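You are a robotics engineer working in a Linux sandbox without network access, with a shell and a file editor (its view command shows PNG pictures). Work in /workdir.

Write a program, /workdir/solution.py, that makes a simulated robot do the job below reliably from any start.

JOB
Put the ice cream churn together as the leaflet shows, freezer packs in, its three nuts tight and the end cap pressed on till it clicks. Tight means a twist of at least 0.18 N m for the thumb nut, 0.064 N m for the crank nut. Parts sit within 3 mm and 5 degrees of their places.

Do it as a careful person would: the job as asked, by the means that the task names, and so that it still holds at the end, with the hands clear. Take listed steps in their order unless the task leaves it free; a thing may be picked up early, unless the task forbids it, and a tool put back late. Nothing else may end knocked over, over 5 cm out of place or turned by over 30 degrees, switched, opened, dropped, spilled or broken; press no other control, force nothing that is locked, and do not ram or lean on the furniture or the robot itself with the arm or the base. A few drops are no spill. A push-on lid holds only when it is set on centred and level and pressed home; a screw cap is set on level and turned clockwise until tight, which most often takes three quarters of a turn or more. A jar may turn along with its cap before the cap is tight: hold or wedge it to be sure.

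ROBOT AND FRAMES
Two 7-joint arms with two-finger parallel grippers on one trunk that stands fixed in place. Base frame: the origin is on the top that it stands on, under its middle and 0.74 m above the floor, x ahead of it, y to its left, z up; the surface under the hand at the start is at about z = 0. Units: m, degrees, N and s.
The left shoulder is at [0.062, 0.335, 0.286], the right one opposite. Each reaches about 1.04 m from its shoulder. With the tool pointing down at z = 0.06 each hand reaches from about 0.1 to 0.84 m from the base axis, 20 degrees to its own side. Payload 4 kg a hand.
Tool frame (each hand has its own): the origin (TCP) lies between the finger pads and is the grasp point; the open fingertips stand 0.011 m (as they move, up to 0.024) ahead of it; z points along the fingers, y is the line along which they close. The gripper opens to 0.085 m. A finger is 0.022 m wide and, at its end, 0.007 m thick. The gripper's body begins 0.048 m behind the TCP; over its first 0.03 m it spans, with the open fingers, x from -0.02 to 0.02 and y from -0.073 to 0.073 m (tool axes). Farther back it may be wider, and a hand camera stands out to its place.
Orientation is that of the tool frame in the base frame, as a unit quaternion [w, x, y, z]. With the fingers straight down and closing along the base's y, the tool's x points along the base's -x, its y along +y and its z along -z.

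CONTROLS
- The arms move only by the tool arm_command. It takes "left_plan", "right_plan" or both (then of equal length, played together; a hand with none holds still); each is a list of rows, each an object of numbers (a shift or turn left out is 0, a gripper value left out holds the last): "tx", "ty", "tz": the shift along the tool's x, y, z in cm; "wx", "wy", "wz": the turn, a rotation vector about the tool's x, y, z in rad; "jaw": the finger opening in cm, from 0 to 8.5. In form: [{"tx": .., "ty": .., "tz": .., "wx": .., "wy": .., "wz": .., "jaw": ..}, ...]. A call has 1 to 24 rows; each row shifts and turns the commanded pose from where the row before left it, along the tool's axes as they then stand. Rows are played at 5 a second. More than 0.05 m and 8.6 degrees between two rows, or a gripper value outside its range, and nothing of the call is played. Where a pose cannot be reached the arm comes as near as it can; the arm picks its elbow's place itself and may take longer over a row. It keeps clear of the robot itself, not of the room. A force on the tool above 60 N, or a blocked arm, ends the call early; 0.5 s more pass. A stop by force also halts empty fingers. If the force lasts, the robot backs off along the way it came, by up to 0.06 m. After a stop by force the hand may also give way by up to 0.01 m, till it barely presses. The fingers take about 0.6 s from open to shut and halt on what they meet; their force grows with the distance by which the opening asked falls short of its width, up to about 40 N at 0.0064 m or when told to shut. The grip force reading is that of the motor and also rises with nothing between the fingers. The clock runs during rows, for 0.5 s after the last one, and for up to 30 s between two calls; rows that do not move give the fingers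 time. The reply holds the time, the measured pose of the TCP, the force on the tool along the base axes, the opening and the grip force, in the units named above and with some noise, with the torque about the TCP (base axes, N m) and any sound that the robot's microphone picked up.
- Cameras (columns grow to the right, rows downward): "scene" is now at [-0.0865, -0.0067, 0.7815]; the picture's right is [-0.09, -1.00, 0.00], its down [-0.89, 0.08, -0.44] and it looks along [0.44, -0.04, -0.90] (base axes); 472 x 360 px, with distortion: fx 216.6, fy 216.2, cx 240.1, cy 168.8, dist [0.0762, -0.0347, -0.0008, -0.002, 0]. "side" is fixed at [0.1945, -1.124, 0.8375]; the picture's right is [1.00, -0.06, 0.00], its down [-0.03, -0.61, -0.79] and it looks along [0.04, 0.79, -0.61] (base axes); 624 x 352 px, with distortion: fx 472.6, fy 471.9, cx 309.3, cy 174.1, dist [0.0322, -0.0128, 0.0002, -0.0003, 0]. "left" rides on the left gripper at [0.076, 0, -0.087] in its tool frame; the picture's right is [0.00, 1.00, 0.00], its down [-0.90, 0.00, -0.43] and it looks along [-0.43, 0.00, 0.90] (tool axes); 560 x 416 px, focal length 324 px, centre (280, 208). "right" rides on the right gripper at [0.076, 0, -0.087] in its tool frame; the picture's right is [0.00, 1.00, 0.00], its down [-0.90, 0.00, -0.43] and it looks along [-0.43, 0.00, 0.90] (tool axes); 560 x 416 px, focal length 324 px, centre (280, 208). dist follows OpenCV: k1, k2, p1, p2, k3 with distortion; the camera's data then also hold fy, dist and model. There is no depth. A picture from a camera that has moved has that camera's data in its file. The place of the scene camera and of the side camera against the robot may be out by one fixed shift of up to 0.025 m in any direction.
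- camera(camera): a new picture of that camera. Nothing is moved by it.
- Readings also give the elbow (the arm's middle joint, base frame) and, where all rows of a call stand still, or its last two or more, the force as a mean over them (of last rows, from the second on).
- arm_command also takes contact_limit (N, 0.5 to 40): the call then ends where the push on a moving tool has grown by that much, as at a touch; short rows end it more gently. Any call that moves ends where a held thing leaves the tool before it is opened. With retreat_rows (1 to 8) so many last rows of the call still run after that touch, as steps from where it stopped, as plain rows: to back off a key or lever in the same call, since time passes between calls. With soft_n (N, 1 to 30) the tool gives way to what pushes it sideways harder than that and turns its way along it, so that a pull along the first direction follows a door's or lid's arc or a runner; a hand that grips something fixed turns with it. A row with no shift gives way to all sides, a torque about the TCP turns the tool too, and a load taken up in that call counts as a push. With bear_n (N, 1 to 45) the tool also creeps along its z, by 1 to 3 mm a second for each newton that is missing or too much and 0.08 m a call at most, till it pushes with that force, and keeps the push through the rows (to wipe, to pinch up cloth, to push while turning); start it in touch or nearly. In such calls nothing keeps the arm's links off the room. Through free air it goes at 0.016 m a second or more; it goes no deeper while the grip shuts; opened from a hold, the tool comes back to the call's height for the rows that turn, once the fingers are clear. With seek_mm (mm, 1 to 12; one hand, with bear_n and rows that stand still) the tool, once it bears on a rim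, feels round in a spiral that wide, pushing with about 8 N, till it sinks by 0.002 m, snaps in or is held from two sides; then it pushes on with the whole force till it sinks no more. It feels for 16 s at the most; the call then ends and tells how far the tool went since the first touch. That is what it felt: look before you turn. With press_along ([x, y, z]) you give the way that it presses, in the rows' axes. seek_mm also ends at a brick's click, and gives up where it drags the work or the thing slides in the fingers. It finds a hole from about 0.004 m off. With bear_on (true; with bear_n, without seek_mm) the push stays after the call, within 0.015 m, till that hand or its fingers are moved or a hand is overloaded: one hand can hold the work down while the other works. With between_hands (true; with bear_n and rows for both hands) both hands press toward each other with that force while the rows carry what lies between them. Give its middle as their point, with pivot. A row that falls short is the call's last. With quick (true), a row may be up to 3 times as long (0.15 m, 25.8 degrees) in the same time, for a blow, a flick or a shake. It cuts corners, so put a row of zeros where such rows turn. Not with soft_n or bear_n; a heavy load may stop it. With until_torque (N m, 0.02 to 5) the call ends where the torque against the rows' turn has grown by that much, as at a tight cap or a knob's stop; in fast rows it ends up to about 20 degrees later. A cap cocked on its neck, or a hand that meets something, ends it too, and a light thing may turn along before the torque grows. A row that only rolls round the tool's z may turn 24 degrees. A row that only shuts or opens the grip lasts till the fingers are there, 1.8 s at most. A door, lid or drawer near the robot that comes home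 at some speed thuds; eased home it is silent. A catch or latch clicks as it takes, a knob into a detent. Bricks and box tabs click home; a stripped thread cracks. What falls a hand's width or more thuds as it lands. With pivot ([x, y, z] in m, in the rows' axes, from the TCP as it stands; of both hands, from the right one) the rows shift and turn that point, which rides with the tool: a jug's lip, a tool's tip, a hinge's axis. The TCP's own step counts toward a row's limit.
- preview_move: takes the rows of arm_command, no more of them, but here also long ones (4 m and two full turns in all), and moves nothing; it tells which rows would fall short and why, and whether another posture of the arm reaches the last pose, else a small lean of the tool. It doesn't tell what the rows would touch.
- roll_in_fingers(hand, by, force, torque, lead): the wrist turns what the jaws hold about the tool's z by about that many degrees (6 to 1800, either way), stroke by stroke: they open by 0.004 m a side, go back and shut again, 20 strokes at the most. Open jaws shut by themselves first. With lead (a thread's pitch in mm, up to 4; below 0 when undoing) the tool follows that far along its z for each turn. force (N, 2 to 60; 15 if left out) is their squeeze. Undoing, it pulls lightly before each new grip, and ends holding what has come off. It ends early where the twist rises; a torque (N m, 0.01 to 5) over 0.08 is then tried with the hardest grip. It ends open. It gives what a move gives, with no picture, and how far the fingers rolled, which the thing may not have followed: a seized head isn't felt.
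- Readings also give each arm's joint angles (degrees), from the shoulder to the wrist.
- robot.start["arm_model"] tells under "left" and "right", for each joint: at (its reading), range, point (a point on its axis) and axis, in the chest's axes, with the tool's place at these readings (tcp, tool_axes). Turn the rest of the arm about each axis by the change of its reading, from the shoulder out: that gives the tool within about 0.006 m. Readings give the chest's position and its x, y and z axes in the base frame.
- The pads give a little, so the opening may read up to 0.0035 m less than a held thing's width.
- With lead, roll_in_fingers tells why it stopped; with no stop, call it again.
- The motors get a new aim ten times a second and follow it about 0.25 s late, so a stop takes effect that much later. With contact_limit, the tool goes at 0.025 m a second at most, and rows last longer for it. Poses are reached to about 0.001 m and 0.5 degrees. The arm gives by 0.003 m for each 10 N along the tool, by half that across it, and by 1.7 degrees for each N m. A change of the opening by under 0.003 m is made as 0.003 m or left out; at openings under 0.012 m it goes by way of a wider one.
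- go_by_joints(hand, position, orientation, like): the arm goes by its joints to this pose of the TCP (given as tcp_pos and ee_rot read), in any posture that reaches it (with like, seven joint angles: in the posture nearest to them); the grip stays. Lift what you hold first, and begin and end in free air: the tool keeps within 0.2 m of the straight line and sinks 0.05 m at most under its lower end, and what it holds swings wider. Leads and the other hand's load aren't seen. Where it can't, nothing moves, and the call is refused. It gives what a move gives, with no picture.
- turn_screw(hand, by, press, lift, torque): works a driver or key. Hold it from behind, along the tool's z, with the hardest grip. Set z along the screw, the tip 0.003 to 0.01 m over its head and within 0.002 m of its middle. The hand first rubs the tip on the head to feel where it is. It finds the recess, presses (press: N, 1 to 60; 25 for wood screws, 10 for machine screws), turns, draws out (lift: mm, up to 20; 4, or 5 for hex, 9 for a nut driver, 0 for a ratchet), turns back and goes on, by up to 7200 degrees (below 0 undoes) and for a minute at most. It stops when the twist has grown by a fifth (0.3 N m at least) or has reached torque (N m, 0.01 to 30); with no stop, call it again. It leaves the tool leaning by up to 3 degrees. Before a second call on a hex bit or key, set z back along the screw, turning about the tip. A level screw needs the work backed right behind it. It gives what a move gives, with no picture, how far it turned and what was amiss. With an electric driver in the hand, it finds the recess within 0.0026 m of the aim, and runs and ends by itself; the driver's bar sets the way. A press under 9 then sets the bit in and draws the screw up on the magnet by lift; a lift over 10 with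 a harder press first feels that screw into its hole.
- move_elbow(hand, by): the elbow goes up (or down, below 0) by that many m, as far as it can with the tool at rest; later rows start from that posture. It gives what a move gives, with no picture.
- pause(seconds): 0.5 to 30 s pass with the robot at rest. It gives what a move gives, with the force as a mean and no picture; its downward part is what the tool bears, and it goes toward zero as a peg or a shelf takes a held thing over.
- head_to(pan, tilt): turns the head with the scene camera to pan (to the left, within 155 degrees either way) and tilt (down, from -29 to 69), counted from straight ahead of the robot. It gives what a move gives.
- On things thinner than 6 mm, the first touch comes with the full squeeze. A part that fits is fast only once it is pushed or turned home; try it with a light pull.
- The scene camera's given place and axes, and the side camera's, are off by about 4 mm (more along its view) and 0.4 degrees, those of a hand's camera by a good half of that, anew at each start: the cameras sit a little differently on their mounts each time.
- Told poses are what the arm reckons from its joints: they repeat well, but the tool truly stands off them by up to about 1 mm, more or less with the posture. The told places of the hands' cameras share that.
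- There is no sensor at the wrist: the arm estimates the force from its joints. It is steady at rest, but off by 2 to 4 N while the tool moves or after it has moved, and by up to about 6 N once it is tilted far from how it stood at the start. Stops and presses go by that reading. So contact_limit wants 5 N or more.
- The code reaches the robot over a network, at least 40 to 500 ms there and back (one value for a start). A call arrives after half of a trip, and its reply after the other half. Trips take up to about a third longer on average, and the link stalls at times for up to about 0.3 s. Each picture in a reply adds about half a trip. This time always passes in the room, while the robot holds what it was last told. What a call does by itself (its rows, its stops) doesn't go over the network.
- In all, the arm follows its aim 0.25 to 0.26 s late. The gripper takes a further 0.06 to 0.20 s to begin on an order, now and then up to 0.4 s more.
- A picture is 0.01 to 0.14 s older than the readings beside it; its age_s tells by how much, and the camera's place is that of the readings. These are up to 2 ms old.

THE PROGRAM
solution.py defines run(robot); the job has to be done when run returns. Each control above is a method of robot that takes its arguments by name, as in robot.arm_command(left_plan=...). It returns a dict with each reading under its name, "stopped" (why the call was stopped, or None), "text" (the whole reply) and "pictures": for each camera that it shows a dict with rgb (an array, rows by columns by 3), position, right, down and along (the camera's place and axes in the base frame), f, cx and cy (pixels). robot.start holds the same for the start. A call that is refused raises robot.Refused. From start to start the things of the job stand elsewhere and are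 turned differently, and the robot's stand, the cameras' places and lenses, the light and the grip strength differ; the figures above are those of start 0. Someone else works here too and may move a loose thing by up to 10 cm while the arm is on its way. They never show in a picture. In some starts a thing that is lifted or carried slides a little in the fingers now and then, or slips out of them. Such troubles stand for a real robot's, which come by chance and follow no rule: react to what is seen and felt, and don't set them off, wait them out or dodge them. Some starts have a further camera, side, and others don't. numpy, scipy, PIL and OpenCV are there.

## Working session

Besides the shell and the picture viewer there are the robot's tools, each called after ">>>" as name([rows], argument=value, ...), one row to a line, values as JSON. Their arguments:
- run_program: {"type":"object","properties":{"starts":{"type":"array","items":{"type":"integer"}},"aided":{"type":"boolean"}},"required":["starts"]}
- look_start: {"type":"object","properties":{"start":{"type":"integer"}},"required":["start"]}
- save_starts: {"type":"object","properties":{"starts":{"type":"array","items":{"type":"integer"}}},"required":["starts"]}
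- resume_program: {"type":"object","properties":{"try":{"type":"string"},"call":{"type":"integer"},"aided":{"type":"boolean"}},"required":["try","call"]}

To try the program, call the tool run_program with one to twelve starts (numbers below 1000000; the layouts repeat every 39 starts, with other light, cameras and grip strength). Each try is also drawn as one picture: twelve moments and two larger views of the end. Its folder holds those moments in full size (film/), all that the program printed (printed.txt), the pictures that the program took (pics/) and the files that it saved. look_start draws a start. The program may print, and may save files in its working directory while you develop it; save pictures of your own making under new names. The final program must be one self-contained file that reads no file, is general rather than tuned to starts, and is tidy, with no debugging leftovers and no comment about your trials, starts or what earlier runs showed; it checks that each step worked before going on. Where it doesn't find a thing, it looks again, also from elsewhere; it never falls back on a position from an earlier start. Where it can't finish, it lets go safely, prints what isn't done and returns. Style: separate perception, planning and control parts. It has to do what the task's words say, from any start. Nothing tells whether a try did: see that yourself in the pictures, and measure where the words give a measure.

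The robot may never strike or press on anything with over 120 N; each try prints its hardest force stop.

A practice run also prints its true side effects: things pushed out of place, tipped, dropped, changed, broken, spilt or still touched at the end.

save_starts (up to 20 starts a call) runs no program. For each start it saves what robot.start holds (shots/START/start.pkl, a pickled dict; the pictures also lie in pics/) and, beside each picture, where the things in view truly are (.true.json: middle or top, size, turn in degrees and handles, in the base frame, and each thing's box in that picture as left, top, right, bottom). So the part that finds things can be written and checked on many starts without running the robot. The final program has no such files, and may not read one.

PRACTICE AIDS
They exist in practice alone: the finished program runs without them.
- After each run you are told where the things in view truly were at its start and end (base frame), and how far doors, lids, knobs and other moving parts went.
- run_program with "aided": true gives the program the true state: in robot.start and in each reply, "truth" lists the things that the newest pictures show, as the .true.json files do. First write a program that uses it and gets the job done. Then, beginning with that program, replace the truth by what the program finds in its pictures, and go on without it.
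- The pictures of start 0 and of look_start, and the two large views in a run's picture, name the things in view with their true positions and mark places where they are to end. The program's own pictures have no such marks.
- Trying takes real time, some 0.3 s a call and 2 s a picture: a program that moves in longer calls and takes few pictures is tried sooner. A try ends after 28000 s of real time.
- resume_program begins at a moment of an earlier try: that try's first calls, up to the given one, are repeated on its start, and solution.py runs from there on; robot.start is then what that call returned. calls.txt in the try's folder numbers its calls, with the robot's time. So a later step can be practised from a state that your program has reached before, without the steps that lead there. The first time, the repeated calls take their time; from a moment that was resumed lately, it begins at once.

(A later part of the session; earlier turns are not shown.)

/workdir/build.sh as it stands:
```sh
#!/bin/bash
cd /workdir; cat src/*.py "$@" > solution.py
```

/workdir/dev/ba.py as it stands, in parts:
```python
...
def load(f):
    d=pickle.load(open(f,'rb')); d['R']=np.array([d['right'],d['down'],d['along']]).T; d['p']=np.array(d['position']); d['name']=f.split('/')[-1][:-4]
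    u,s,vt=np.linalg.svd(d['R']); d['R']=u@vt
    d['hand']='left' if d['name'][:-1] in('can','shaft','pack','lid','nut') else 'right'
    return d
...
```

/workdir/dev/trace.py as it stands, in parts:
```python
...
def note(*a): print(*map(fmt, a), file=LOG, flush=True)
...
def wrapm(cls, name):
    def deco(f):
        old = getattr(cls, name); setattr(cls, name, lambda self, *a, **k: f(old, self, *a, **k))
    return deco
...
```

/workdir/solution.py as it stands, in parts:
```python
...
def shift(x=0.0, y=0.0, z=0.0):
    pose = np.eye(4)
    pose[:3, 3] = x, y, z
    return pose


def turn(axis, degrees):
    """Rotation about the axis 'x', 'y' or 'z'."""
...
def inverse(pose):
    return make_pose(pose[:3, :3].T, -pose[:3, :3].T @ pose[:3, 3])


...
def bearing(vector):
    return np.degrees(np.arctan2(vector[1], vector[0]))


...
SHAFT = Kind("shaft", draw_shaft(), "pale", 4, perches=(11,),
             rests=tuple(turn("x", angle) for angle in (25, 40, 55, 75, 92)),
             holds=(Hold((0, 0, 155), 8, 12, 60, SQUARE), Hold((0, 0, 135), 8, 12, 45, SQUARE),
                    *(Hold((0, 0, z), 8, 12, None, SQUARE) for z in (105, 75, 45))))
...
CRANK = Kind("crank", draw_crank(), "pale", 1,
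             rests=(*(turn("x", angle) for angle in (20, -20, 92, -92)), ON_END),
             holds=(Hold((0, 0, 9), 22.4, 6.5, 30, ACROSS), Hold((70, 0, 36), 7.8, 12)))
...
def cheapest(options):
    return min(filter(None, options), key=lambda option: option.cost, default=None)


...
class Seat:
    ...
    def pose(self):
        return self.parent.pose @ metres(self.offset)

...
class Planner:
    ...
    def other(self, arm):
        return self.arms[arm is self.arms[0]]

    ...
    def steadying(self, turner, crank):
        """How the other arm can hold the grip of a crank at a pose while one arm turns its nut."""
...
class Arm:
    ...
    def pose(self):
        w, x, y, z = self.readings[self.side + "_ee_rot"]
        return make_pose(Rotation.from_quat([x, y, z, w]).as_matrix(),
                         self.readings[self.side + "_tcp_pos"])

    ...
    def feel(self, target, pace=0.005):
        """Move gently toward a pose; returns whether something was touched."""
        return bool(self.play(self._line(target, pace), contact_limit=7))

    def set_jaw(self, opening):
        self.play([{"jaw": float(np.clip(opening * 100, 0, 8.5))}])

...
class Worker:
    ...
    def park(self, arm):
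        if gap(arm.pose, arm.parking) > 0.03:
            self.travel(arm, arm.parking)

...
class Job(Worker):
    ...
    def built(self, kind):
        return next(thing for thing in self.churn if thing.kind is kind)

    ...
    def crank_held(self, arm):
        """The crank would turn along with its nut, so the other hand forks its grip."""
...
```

View /workdir/runs/042_start336/film.png

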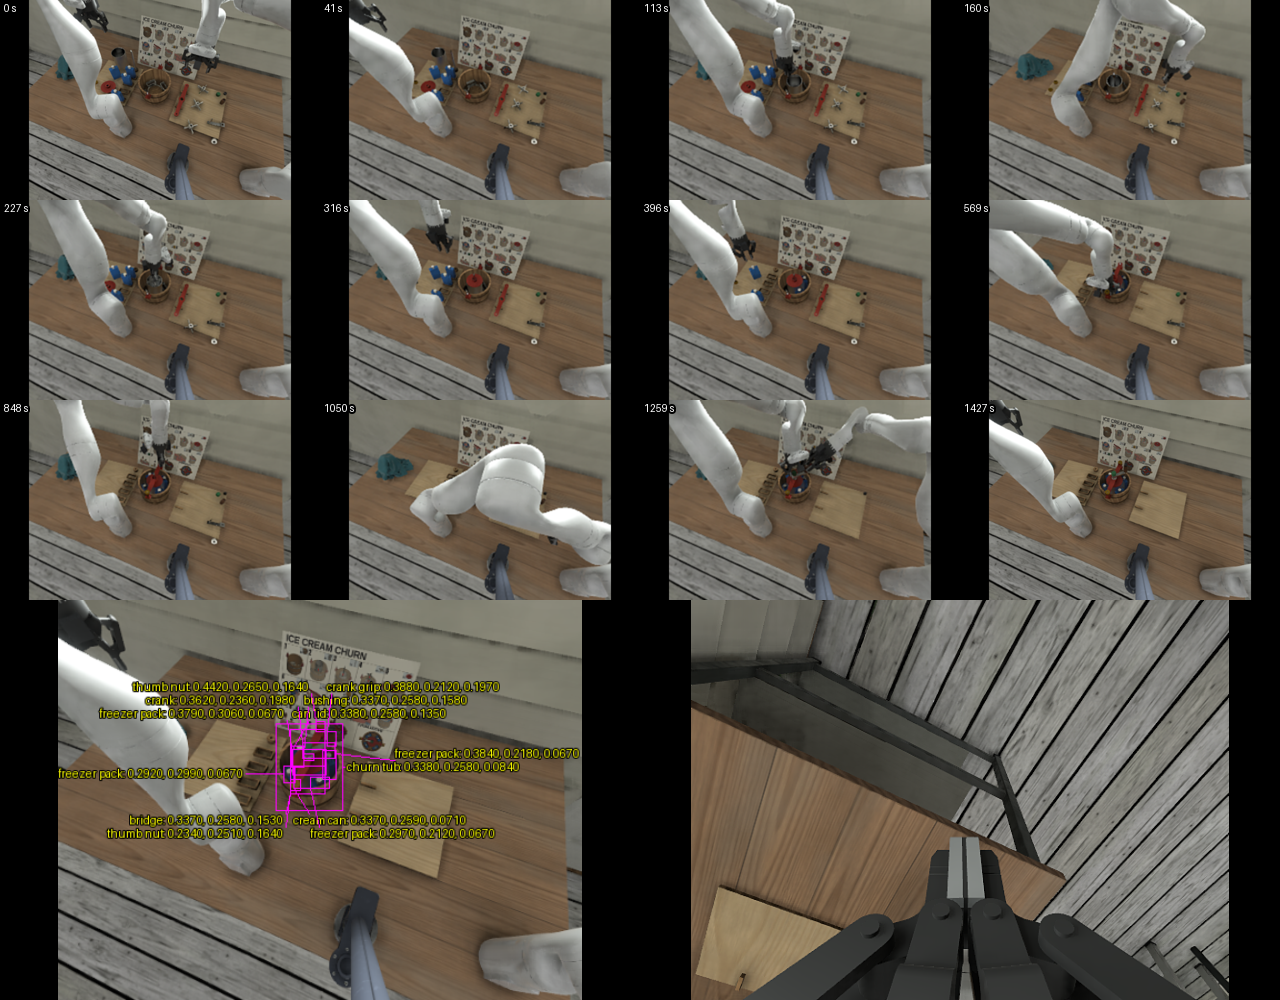

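```bash
cd /workdir; awk '{printf "%s:%.1f%s ", $1, $2-p, substr($4,1,1); p=$2} END{print ""}' runs/042_start336/calls.txt | grep -o " \(33[5-9]\|34[0-9]\|35[0-9]\|47[0-9]\|48[0-9]\|49[0-9]\|9[0-9]\|10[0-9]\):[^ ]*" | tr -d '\n'; echo;  awk '{printf "%s:%.1f%s ", $1, $2-p, substr($4,1,1); p=$2} END{print ""}' runs/042_start337/calls.txt | tail -c 220; ls runs/042_start336/pics/*.png | tail -8 | tr '\n' ' '; grep -B3 -A6 "'bear_n': 30" runs/0[34]*/log.txt | cut -c1-190 | head -60
cd dev; cat > v.py <<'E'
import sys,glob,cv2,numpy as np
def last(run,idx): 
    f=sorted(glob.glob(f'/workdir/runs/{run}/pics/*.png')); return [f[i] for i in idx]
fs=last('042_start336',(-3,-2,-1))
cv2.imwrite('/workdir/tmp/m.png',np.hstack([cv2.imread(f) for f in fs]))
E
python v.py
```

```text
 90:1.4a 91:1.1a 92:1.4a 93:0.1c 94:2.2a 95:3.1g 96:1.8a 97:0.1c 98:1.7a 99:3.0a 100:1.6a 101:1.2a 102:1.3a 103:1.6a 104:0.1c 105:2.4g 106:0.1c 107:1.2a 108:2.8a 109:1.6a 335:0.1c 336:7.4g 337:1.2a 338:0.1c 339:2.7a 340:0.2c 341:1.9a 342:3.9a 343:2.8a 344:1.6a 345:1.2a 346:1.7a 347:0.3p 348:5.4a 349:0.1p 350:3.2a 351:0.2c 352:2.2a 353:2.0a 354:1.0a 355:1.4a 356:2.1a 357:1.4a 358:4.1g 359:0.1c 470:3.0a 471:1.7a 472:1.2a 473:2.0a 474:3.6g 475:0.2c 476:1.0a 477:1.7a 478:1.6a 479:1.1a 480:1.9a 481:2.6a 482:1.0a 483:1.9a 484:2.6a 485:1.2a 486:0.1c 487:1.5a 488:3.8a 489:2.6a 490:1.3a 491:1.2a 492:1.4a 493:0.1c 494:3.7g 495:3.4g
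0c 473:3.1g 474:2.4g 475:3.1g 476:1.1a 477:0.1c 478:2.1a 479:3.0a 480:1.6a 481:1.0a 482:1.7a 483:4.0g 484:0.1c 485:1.1a 486:1.6a 487:1.4a 488:0.9a 489:1.9a 490:2.6a 491:1.0a 492:2.2a 493:1.5a 494:0.0c 495:3.4g 496:3.0g 
runs/042_start336/pics/507_left.png runs/042_start336/pics/510_left.png runs/042_start336/pics/514_left.png runs/042_start336/pics/520_left.png runs/042_start336/pics/523_right.png runs/042_start336/pics/530_right.png runs/042_start336/pics/541_right.png runs/042_start336/pics/549_right.png runs/030_start122/log.txt-    refit v96 crank [-0.3 -0.2 0.0][-0.0 -0.0 -0.3] sup 0.669 194
runs/030_start122/log.txt-  measure v96 end cap [0.0 -0.1 2.7][1.3 -0.1 -0.0] sup 0.756 103
runs/030_start122/log.txt-  # 547 arm_ r {'contact_limit': 7} F [0.8 -1.1 2.8]  stopped in row 14 (right hand): the force on the tool changed by as much as was asked; the commanded pose now 
runs/030_start122/log.txt:  # 548 arm_ r {'bear_n': 30} F [3.3 -8.9 29.7]  heard: snap
runs/030_start122/log.txt-  press 30 True [4.3 -1.6 -6.0][0.3 -0.4 0.0] [3.9 -6.7 19.3]
runs/030_start122/log.txt-    refit v97 tub [0.0 0.3 -0.0][-0.0 -0.0 -0.0] sup 0.7 326
runs/030_start122/log.txt-    refit v97 can [0.5 -0.2 0.0][-0.0 0.0 0.0] sup 0.84 19
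runs/030_start122/log.txt-    refit v97 shaft [0.0 0.0 0.0][0.0 0.0 0.0] sup 0 0
runs/030_start122/log.txt-    refit v97 bridge [-0.0 -0.1 0.0][0.0 0.0 0.0] sup 0.739 252
runs/030_start122/log.txt-    refit v97 crank [-0.2 0.3 0.2][0.3 -0.1 0.4] sup 0.721 147
--
runs/030_start141/log.txt-    refit v90 bridge [0.0 0.0 0.0][0.0 -0.0 0.0] sup 0.722 220
runs/030_start141/log.txt-    refit v90 crank [-0.5 0.0 0.2][0.2 0.1 3.4] sup 0.677 212
runs/030_start141/log.txt-  measure v90 end cap [0.3 0.8 3.3][1.1 0.4 0.0] sup 0.748 103
runs/030_start141/log.txt:  # 488 arm_ r {'bear_n': 30} F [4.3 -8.7 30.3]  heard: snap
runs/030_start141/log.txt-  press 30 True [4.6 -1.9 -5.8][0.2 -1.0 -0.1] [3.9 -6.7 21.4]
runs/030_start141/log.txt-    refit v91 tub [-0.2 -0.2 -0.0][0.0 -0.0 0.1] sup 0.764 235
runs/030_start141/log.txt-    refit v91 can [0.0 0.0 0.0][0.0 0.0 0.0] sup 0 7
runs/030_start141/log.txt-    refit v91 shaft [0.0 0.0 0.0][0.0 0.0 0.0] sup 0 0
runs/030_start141/log.txt-    refit v91 bridge [-0.1 0.0 0.0][0.0 -0.0 -0.1] sup 0.751 260
runs/030_start141/log.txt-    refit v91 crank [0.1 0.7 0.2][0.5 -0.3 0.5] sup 0.741 148
--
runs/031_start163/log.txt-    refit v93 crank [-0.4 0.0 -0.0][0.2 -0.4 0.5] sup 0.699 210
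runs/031_start163/log.txt-  measure v93 end cap [-0.4 0.4 2.0][-0.1 0.3 0.0] sup 0.735 101
runs/031_start163/log.txt-  # 512 arm_ l {'contact_limit': 7} F [-1.9 -1.8 3.7]  stopped in row 14 (left hand): the force on the tool changed by as much as was asked; the commanded pose now 
runs/031_start163/log.txt:  # 513 arm_ l {'bear_n': 30} F [0.1 -5.6 30.9]  heard: snap
runs/031_start163/log.txt-  press 30 True [2.7 -3.5 -6.2][-0.8 -0.5 -0.2] [0.2 -5.9 20.8]
runs/031_start163/log.txt-    refit v94 tub [-0.2 -0.2 -0.0][-0.0 0.0 -0.1] sup 0.659 306
runs/031_start163/log.txt-    refit v94 can [-0.6 0.9 0.0][-0.0 -0.0 -0.0] sup 0.712 55
runs/031_start163/log.txt-    refit v94 shaft [0.0 0.0 0.0][0.0 0.0 0.0] sup 0 0
runs/031_start163/log.txt-    refit v94 bridge [0.0 0.1 0.0][0.0 0.0 0.1] sup 0.759 277
runs/031_start163/log.txt-    refit v94 crank [-0.3 0.4 0.0][-0.1 0.0 0.3] sup 0.712 153
--
runs/031_start168/log.txt-    refit v84 crank [-0.4 0.1 0.0][0.5 -1.6 1.3] sup 0.622 162
runs/031_start168/log.txt-  measure v84 end cap [1.5 0.2 2.4][0.1 1.2 0.0] sup 0.773 102
runs/031_start168/log.txt-  # 462 arm_ l {'contact_limit': 7} F [1.1 -0.8 3.1]  stopped in row 14 (left hand): the force on the tool changed by as much as was asked; the commanded pose now l
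runs/031_start168/log.txt:  # 463 arm_ l {'bear_n': 30} F [4.0 -4.0 29.9]  heard: snap
runs/031_start168/log.txt-  press 30 True [3.6 -2.7 -5.9][-0.6 -0.5 0.3] [5.1 -4.2 16.6]
runs/031_start168/log.txt-    refit v85 tub [0.3 -0.1 -0.0][-0.0 -0.0 0.1] sup 0.743 255
runs/031_start168/log.txt-    refit v85 can [-0.9 -0.7 -0.0][0.0 -0.0 0.0] sup 0.726 15
runs/031_start168/log.txt-    refit v85 shaft [0.0 0.0 0.0][0.0 0.0 0.0] sup 0 0
runs/031_start168/log.txt-    refit v85 bridge [-0.1 -0.2 0.0][-0.0 0.0 -0.0] sup 0.716 155
runs/031_start168/log.txt-    refit v85 crank [-0.5 -0.0 0.0][0.2 -0.2 0.4] sup 0.768 93
--
runs/031_start194/log.txt-    refit v89 bridge [-0.1 -0.1 -0.0][-0.0 0.0 0.0] sup 0.833 254
runs/031_start194/log.txt-    refit v89 crank [1.0 0.2 -0.0][0.7 0.3 0.8] sup 0.626 130
runs/031_start194/log.txt-  measure v89 end cap [0.5 0.7 3.5][-0.7 0.1 0.0] sup 0.839 103
runs/031_start194/log.txt:  # 507 arm_ r {'bear_n': 30} F [6.0 1.8 29.6]  heard: snap
runs/031_start194/log.txt-  press 30 True [2.9 2.0 -4.7][0.6 -0.8 0.2] [5.6 3.4 22.0]
runs/031_start194/log.txt-    refit v90 tub [0.1 -0.2 -0.0][-0.0 -0.0 0.1] sup 0.77 301
runs/031_start194/log.txt-    refit v90 can [0.0 -0.8 -0.0][0.0 0.0 0.0] sup 0.882 20
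runs/031_start194/log.txt-    refit v90 shaft [0.0 0.0 0.0][0.0 0.0 0.0] sup 0 0
runs/031_start194/log.txt-    refit v90 bridge [0.0 0.1 -0.0][0.0 0.0 -0.1] sup 0.841 269
runs/031_start194/log.txt-    refit v90 crank [0.4 -0.4 -0.0][-0.0 0.1 1.0] sup 0.835 35
--
runs/032_start201/log.txt-    refit v98 crank [1.0 0.8 -0.0][0.5 -0.4 0.6] sup 0.697 160
runs/032_start201/log.txt-  measure v98 end cap [-0.2 0.1 4.2][-0.1 -0.0 -0.0] sup 0.824 98
runs/032_start201/log.txt-  # 508 arm_ r {'contact_limit': 7} F [0.8 -1.3 2.6]  stopped in row 15 (right hand): the force on the tool changed by as much as was asked; the commanded pose now 
runs/032_start201/log.txt:  # 509 arm_ r {'bear_n': 30} F [3.4 3.4 29.5]  heard: snap
runs/032_start201/log.txt-  press 30 True [2.3 4.0 -5.8][0.6 -0.8 0.3] [4.5 4.0 20.5]
```

View /workdir/tmp/m.png

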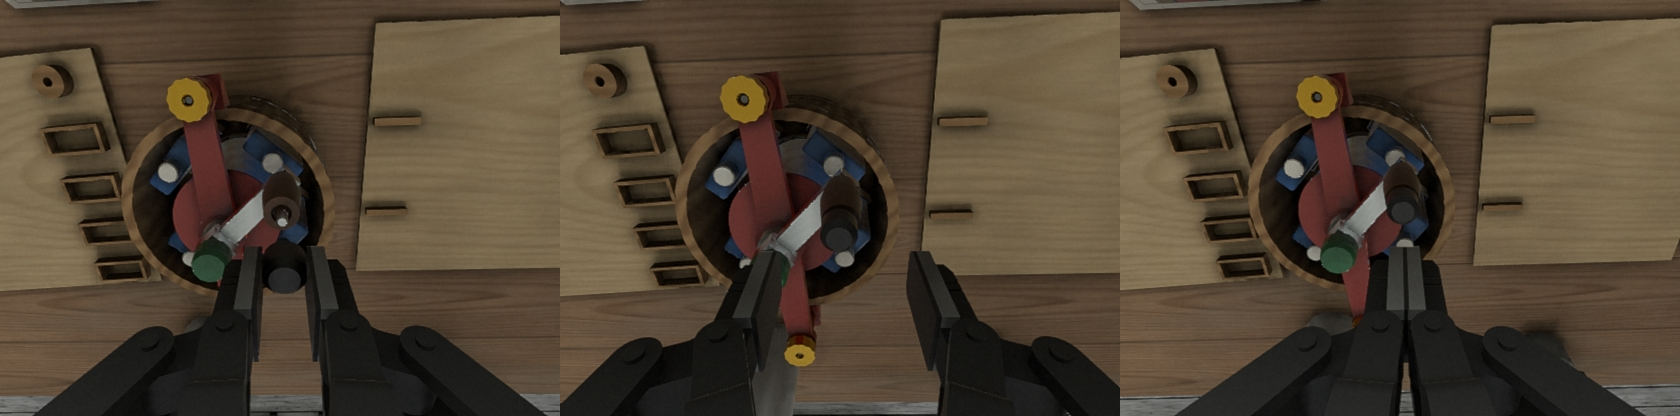

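```bash
cd /workdir; grep -n "def draw_shaft" -A14 src/25_parts.py; grep -n "def draw_paddle" -A12 src/25_parts.py; cat dev/trace.py; ls shots | head -3; python - <<'E'
import json,glob
f=glob.glob('/workdir/shots/*/pics/*scene.true.json')[0]; d=json.load(open(f)); print(type(d), json.dumps(d)[:900])
E
```

```text
36:def draw_shaft():
37-    shape = Shape().lathe([(0, 0), (3, 0), (4, 1.5), (4, 14.5)], sides=16, smooth=(2, 3))
38-    shape.lathe([(0, 14.5), (10, 14.5), (10, 17.5), (0, 17.5)])
39-    shape.box((4, 4), 17.5, 166).box((3.2, 3.2), 169.3, 169.4)
40-    return shape.lathe([(3, 169.4), (3, 179), (1.9, 180), (0, 180)], sides=16,
41-                       smooth=(0, 1)).finish(0.8)
42-
43-
44-def draw_paddle():
45-    shape = Shape().tube((9, 9), (5.3, 5.3), 0, 28)
46-    for angle in (0, 90, 180, 270):
47-        shape.box((14.5, 1.6), 1.5, 19.4, turn("z", angle) @ shift(23.5))
48-    return shape.finish(0.8)
49-
50-
44:def draw_paddle():
45-    shape = Shape().tube((9, 9), (5.3, 5.3), 0, 28)
46-    for angle in (0, 90, 180, 270):
47-        shape.box((14.5, 1.6), 1.5, 19.4, turn("z", angle) @ shift(23.5))
48-    return shape.finish(0.8)
49-
50-
51-def draw_lid():
52-    return Shape().lathe([(6.3, 6), (36.1, 6), (36.1, 0), (38.9, 0), (40.7, 1.8), (40.7, 6),
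53-                          (46, 6), (46, 9), (14, 9), (14, 22), (6.9, 22), (6.3, 21), (6.3, 6)],
54-                         sides=48, smooth=(12,)).finish(1)
55-
56-


# ---- development tracing
import pickle, os, time, traceback, resource, re
np.set_printoptions(precision=2, suppress=True, linewidth=200)
LOG = open('log.txt', 'w'); CALLS = [0]; NV = [0]; T0 = time.time(); SIM = [0]; START = [None]; EVENTS = []; TRUTH = [None]
def fmt(a):
    if isinstance(a, (float, np.floating)): return f'{a:.3g}'
    if isinstance(a, np.ndarray): return '[' + ' '.join(f'{x:.1f}' for x in a.ravel()) + ']'
    if isinstance(a, (tuple, list)): return '(' + ' '.join(map(fmt, a)) + ')'
    return str(a)
def note(*a): print(*map(fmt, a), file=LOG, flush=True)
def delta(a, b):
    """b against a: mm in the base frame and degrees"""
    return fmt((b[:3, 3] - a[:3, 3]) / MM) + fmt(np.degrees(Rotation.from_matrix(b[:3, :3] @ a[:3, :3].T).as_rotvec()))
class Traced:
    def __init__(s, r): s._r = r; s.start = r.start; s.Refused = r.Refused
    def __getattr__(s, n):
        f = getattr(s._r, n)
        def g(**k):
            CALLS[0] += 1
            try: r = f(**k)
            except s.Refused as e: note('  REFUSED', n, e); raise
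            SIM[0] = r.get('time', SIM[0]); TRUTH[0] = r.get('truth')
            extra = [l for l in r.get('text', '').split('\n') if l and not l.startswith(('stops so far', 'hardest press', 'left_', 'right_', 'time', 'chest', 'head', 'left joints', 'right joints'))]
            side = k.get('hand') or ('left' if 'left_plan' in k else 'right')
            if n == 'preview_move': note('  preview', '|'.join(extra)[:200])
            elif n != 'camera' and (r.get('stopped') or extra) and not (n[0] == 'r' and len(extra) == 2 and k['by'] == 540):
                txt = '|'.join(extra); st = r.get('stopped')
                if st and st in txt: st = ''
                note('  #', CALLS[0], n[:4], side[0], {a: b for a, b in k.items() if 'plan' not in a and a not in ('position', 'orientation', 'like', 'press_along', 'hand')}, 'F', np.array(r[side + '_wrist_force']), st or '', txt[:500])
            return r
        return g
def wrapm(cls, name):
    def deco(f):
        old = getattr(cls, name); setattr(cls, name, lambda self, *a, **k: f(old, self, *a, **k))
    return deco
@wrapm(Worker, 'look')
def _(old, self, arm):
    v = old(self, arm); NV[0] += 1
    pickle.dump(dict(v.__dict__, side=arm.side, things=[(t.kind.name, t.pose) for t in self.scene.things], call=CALLS[0], truth=TRUTH[0],
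                     load=arm.load and (arm.load.thing.kind.name, arm.load.in_hand, arm.load.hold.point)), open(f'v{NV[0]:03d}.pkl', 'wb'))
    return v
@wrapm(Scene, 'stock')
def _(old, self, views):
    old(self, views); note('stock', *[f'{t.kind.name}:{t.score:.2f}' + (f'/{tilt_of(t.pose):.0f}deg' if tilt_of(t.pose) > 2 else '') for t in self.things])
@wrapm(Scene, 'update')
def _(old, self, thing, views, *a):
    before = thing.pose; r = old(self, thing, views, *a); note('  update', f'v{NV[0]}', thing.kind.name, r, delta(before, thing.pose), 'tilt', tilt_of(thing.pose), 'score', thing.score); return r
@wrapm(Planner, 'transfer')
def _(old, self, things, seat):
    t0 = time.process_time(); t = old(self, things, seat)
    note('  plan', *([t.pick.arm.side, t.thing.middle / MM, 'pitch', t.pick.pitch, 'hold', t.pick.hold and t.thing.kind.holds.index(t.pick.hold), 'cost', t.cost, 'final' if t.goals.final else f'to {fmt(t.goal[:3, 3] / MM)} tilt {tilt_of(t.goal):.0f}'] if t else ['NONE']), f'{time.process_time() - t0:.1f}s'); return t
@wrapm(Worker, 'grip')
def _(old, self, thing, pick):
    old(self, thing, pick); note('  grip', CALLS[0], 'w', pick.arm.opening / MM, delta(pick.tool, pick.arm.pose))
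@wrapm(Worker, 'check_load')
def _(old, self, arm, view):
    before = arm.load.in_hand; f = old(self, arm, view); m = shift(*np.array(arm.load.hold.point) * MM)
    note('  inhand', f'v{NV[0]}', delta(before @ m, arm.load.in_hand @ m), 'sup', f.support, f.count); return f
@wrapm(Job, 'refit')
def _(old, self, arm, view, thing, spread, pose=None):
    f = old(self, arm, view, thing, spread, pose)
    if pose is None: note('    refit', f'v{NV[0]}', thing.kind.name, delta(thing.pose, f.pose), 'sup', f.support, f.count)
    return f
@wrapm(Job, 'measure')
def _(old, self, arm, seat, thing, lift):
    f = old(self, arm, seat, thing, lift); note('  measure', f'v{NV[0]}', thing.kind.name, delta(seat.place(thing.pose), f.pose), 'sup', f.support, f.count); return f
@wrapm(Job, 'lower')
def _(old, self, arm, seat):
    r = old(self, arm, seat); note('  lower', bool(r), 'short', self.shortfall(arm, seat) / MM, delta(seat.nearest(arm.part), arm.part)); return r
@wrapm(Arm, 'roll')
def _(old, self, *a):
    before = self.pose; r = old(self, *a); note('  roll', r, 'fingers rolled' in self.readings, delta(before, self.pose), 'z', self.pose[2, 3] / MM, 't', SIM[0]); return r
@wrapm(Arm, 'swing_to')
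def _(old, self, joints):
    try: old(self, joints)
    except Trouble: note('  swing', self.side, self.joints, joints); raise
@wrapm(Arm, 'press')
def _(old, self, force, *a, **k):
    before = self.pose; r = old(self, force, *a, **k); note("  press", force, self.heard_click, delta(before, self.pose), np.array(self.readings[self.side + "_wrist_force"])); return r
@wrapm(Worker, 'close_on')
def _(old, self, pick):
    try: old(self, pick)
    finally: note('  close', pick.arm.side, 'w', pick.arm.opening / MM)
@wrapm(Worker, 'search')
def _(old, self, kind, *a, **k):
    old(self, kind, *a, **k); t = self.scene.things[-1]; note('  found', f'v{NV[0]}', t.kind.name, t.middle / MM, 'tilt', tilt_of(t.pose), t.score); return t
_init = Exception.__init__
def _trouble(self, *a):
    _init(self, *a); note('  TROUBLE', CALLS[0], f'v{NV[0]}', *a); EVENTS.append(str(a[0]))
Trouble.__init__ = Failure.__init__ = _trouble
@wrapm(Job, 'prepared')
def _(old, job, seat):
    note('== step', len(job.churn), seat.kind.name, 'call', CALLS[0], f't {SIM[0]:.0f} real {time.time() - T0:.0f} rss', resource.getrusage(0).ru_maxrss // 1024)
    st = dict(things=[(t.kind.name, t.pose, t.score) for t in job.scene.things], churn=[job.scene.things.index(t) for t in job.churn], clutter=job.scene.clutter, table=job.scene.table,
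              arms=[dict(kin=a.kinematics.__dict__, cam=a.camera.__dict__, readings={k: v for k, v in a.readings.items() if k not in ('pictures',)}) for a in job.arms], call=CALLS[0], start=START[0])
    name = f'state{len(job.churn):02d}'
    while os.path.exists(name + '.pkl'): name += 'r'
    pickle.dump(st, open(name + '.pkl', 'wb'))
    return old(job, seat)
_job_init = Job.__init__
def _make(job, robot):
    if not (robot.start.get('time', 0) > 0 or 'arm_model' not in robot.start):
        START[0] = dict(robot.start, pictures={k: v for k, v in robot.start['pictures'].items() if k in ('left', 'right')}); return _job_init(job, robot)
    st = pickle.load(open(open('/workdir/tmp/resume.txt').read().strip(), 'rb')); K = {k.name: k for k in SEARCH_ORDER}
    robot.start = START[0] = st['start']; _job_init(job, robot)
    job.scene.things += [Thing(K[n], p, s) for n, p, s in st['things']]; job.churn = [job.scene.things[i] for i in st['churn']]
    job.scene.clutter, job.scene.table = st['clutter'], st['table']
    for a, d in zip(job.arms, st['arms']): a.camera.__dict__.update(d['cam']); a.readings = d['readings']
    CALLS[0] = st['call']
Job.__init__ = _make
_run = run
def run(robot):
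    try: _run(Traced(robot))
    except Exception as e:
        note(traceback.format_exc()); print('CRASH', repr(e))
    note('== end', CALLS[0], f't {SIM[0]:.0f} real {time.time() - T0:.0f} rss', resource.getrusage(0).ru_maxrss // 1024); print(len(EVENTS), 'troubles')
@wrapm(Job, 'assemble')
def _(old, self):
    try: old(self)
    except (Trouble, Failure): raise
    except Exception: note(traceback.format_exc()); raise
0
1
10
<class 'dict'> {"time_s": 0.0, "things": [{"name": "churn tub", "centre": [0.294, 0.26, 0.084], "size": [0.232, 0.183, 0.168], "yaw": -83.0, "tilt": 0, "foot_top_z": [0.0, 0.168], "box": [222, 166, 279, 220]}, {"name": "cream can", "centre": [0.441, 0.626, 0.067], "size": [0.088, 0.088, 0.118], "yaw": -156.0, "tilt": 0, "foot_top_z": [0.008, 0.126], "box": [192, 120, 213, 150]}, {"name": "dasher shaft", "centre": [0.466, 0.451, 0.101], "size": [0.02, 0.02, 0.18], "yaw": -92.0, "tilt": 0, "foot_top_z": [0.011, 0.191], "box": [233, 127, 238, 154]}, {"name": "paddle", "centre": [0.24, -0.01, 0.022], "size": [0.076, 0.076, 0.028], "yaw": -45.0, "tilt": 0, "foot_top_z": [0.008, 0.036], "box": [292, 236, 314, 259]}, {"name": "paddle", "centre": [0.34, -0.01, 0.022], "size": [0.076, 0.076, 0.028], "yaw": -45.0, "tilt": 0, "foot_top_z": [0.008, 0.036], "box": [304, 215, 324, 236]}, {"name": "paddle", "centre":
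```

```bash
cd /workdir; cp solution.py tmp/final_042.py; cat > dev/x_turn.py <<'E'

# ---- practice only: log the true turn of shaft and paddles
def angles(tag):
    tr = TRUTH[0] or []
    if isinstance(tr, dict): tr = tr.get('things') or [t for v in tr.values() for t in (v['things'] if isinstance(v, dict) else v)]
    note('  TRUE', tag, CALLS[0], *[f"{t['name'][:6]}{t['centre'][2]*1000:.0f}:{t['yaw'] % 90:.0f}" for t in tr if t['name'] in ('dasher shaft', 'paddle', 'crank') and t['centre'][2] > 0.045])
@wrapm(Worker, 'look')
def _(old, self, arm):
    v = old(self, arm)
    try:
        s = [t for t in self.churn if t.kind is SHAFT]
        if s: angles(f'believed {bearing(s[0].pose[:3, 0]) % 90:.1f}')
    except Exception: note(traceback.format_exc(), str(TRUTH[0])[:300])
    return v
@wrapm(Job, 'assemble')
def _(old, self):
    old(self)
    crank = self.built(CRANK).pose
    hold = cheapest(self.planner.steadying(arm, crank) for arm in self.arms)
    self.park(self.other(hold.arm))
    with self.crank_held(self.other(hold.arm)):
        arm = hold.arm; arm.set_jaw(0); start = arm.pose; axis = shift(*crank[:3, 3])
        for a in (0, 8, 16, 9):
            arm.feel(axis @ turn('z', a) @ inverse(axis) @ start); arm.robot.camera(camera='scene'); angles(f'turn {a}')
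E
./build.sh dev/trace.py dev/x_turn.py
```

```text
(no output)
```

>>> run_program(starts=[336,343], aided=true)

```text
start 336: the program ran to its end; ended at 1448 s after 510 calls; force stops 0; side effects: none; picture: runs/043_start336/film.png
truly, at the start (base frame, m): churn tub middle [0.338, 0.258, 0.084], turned -176.0 degrees; cream can middle [0.457, 0.559, 0.067], turned -71.0 degrees; dasher shaft middle [0.447, 0.45, 0.101], turned -87.0 degrees; paddle middle [0.197, -0.01, 0.022], turned 35.0 degrees; paddle middle [0.34, -0.01, 0.022], turned -45.0 degrees; paddle middle [0.46, -0.017, 0.022], turned -111.0 degrees; can lid middle [0.259, 0.549, 0.019], turned -87.0 degrees; freezer pack middle [0.206, 0.435, 0.063], turned -87.0 degrees; freezer pack middle [0.349, 0.537, 0.063], turned -37.0 degrees; freezer pack middle [0.325, 0.443, 0.063], turned -87.0 degrees; freezer pack middle [0.385, 0.446, 0.063], turned -87.0 degrees; bridge middle [0.34, 0.085, 0.022], turned 0.0 degrees; bushing middle [0.173, -0.144, 0.012], turned -98.0 degrees; crank middle [0.264, -0.134, 0.04], turned 98.0 degrees; crank grip middle [0.409, -0.143, 0.031], turned -140.0 degrees; thumb nut middle [0.199, 0.635, 0.015], turned -87.0 degrees
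truly, at the end (base frame, m): churn tub middle [0.337, 0.258, 0.084], turned -175.0 degrees; cream can middle [0.337, 0.259, 0.071], turned -129.0 degrees; dasher shaft middle [0.338, 0.259, 0.107], turned -128.0 degrees; paddle middle [0.337, 0.259, 0.077], turned -39.0 degrees; paddle middle [0.337, 0.259, 0.049], turned -39.0 degrees; can lid middle [0.337, 0.258, 0.135], turned -143.0 degrees; freezer pack middle [0.384, 0.218, 0.067], turned -131.0 degrees; freezer pack middle [0.29, 0.298, 0.067], turned -130.0 degrees; freezer pack middle [0.297, 0.21, 0.067], turned 140.0 degrees; freezer pack middle [0.377, 0.306, 0.067], turned -41.0 degrees; bridge middle [0.338, 0.258, 0.153], turned 5.0 degrees; bushing middle [0.338, 0.259, 0.158], turned 37.0 degrees; crank middle [0.366, 0.238, 0.198], turned -38.0 degrees; crank grip middle [0.393, 0.216, 0.197], turned -71.0 degrees; thumb nut middle [0.233, 0.249, 0.164], turned -146.0 degrees; thumb nut middle [0.441, 0.266, 0.164], turned -173.0 degrees
1 troubles

start 343: the program ran to its end; ended at 1800 s after 687 calls; force stops 0; side effects: none; picture: runs/043_start343/film.png
truly, at the start (base frame, m): churn tub middle [0.331, -0.038, 0.084], turned -90.0 degrees; cream can middle [0.466, 0.35, 0.067], turned 102.0 degrees; dasher shaft middle [0.462, 0.15, 0.101], turned -90.0 degrees; paddle middle [0.182, -0.317, 0.021], turned 119.0 degrees; paddle middle [0.34, -0.31, 0.022], turned -45.0 degrees; paddle middle [0.486, -0.321, 0.022], turned 115.0 degrees; can lid middle [0.057, 0.181, 0.011], turned 113.0 degrees; freezer pack middle [0.22, 0.15, 0.063], turned -90.0 degrees; freezer pack middle [0.332, 0.203, 0.063], turned 12.0 degrees; freezer pack middle [0.45, 0.046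, 0.011], turned 141.0 degrees; freezer pack middle [0.447, 0.245, 0.063], turned -56.0 degrees; bridge middle [0.34, -0.215, 0.022], turned 0.0 degrees; bushing middle [0.179, -0.478, 0.009], turned -163.0 degrees; crank middle [0.36, -0.404, 0.04], turned 11.0 degrees; crank grip middle [0.304, -0.458, 0.031], turned 6.0 degrees; thumb nut middle [0.225, 0.35, 0.015], turned -90.0 degrees
truly, at the end (base frame, m): churn tub middle [0.331, -0.038, 0.084], turned -91.0 degrees; cream can middle [0.33, -0.037, 0.071], turned 41.0 degrees; dasher shaft middle [0.33, -0.037, 0.107], turned -154.0 degrees; paddle middle [0.33, -0.037, 0.105], turned 112.0 degrees; paddle middle [0.33, -0.037, 0.077], turned 22.0 degrees; paddle middle [0.33, -0.037, 0.049], turned -155.0 degrees; can lid middle [0.331, -0.037, 0.135], turned 105.0 degrees; freezer pack middle [0.375, -0.081, 0.067], turned -135.0 degrees; freezer pack middle [0.375, 0.006, 0.067], turned -45.0 degrees; freezer pack middle [0.286, -0.081, 0.067], turned 133.0 degrees; freezer pack middle [0.287, 0.008, 0.067], turned -135.0 degrees; bridge middle [0.33, -0.037, 0.153], turned 90.0 degrees; bushing middle [0.33, -0.037, 0.158], turned -173.0 degrees; crank middle [0.345, -0.068, 0.198], turned -64.0 degrees; crank grip middle [0.36, -0.099, 0.197], turned 6.0 degrees; thumb nut middle [0.33, -0.142, 0.164], turned -126.0 degrees
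5 troubles
```

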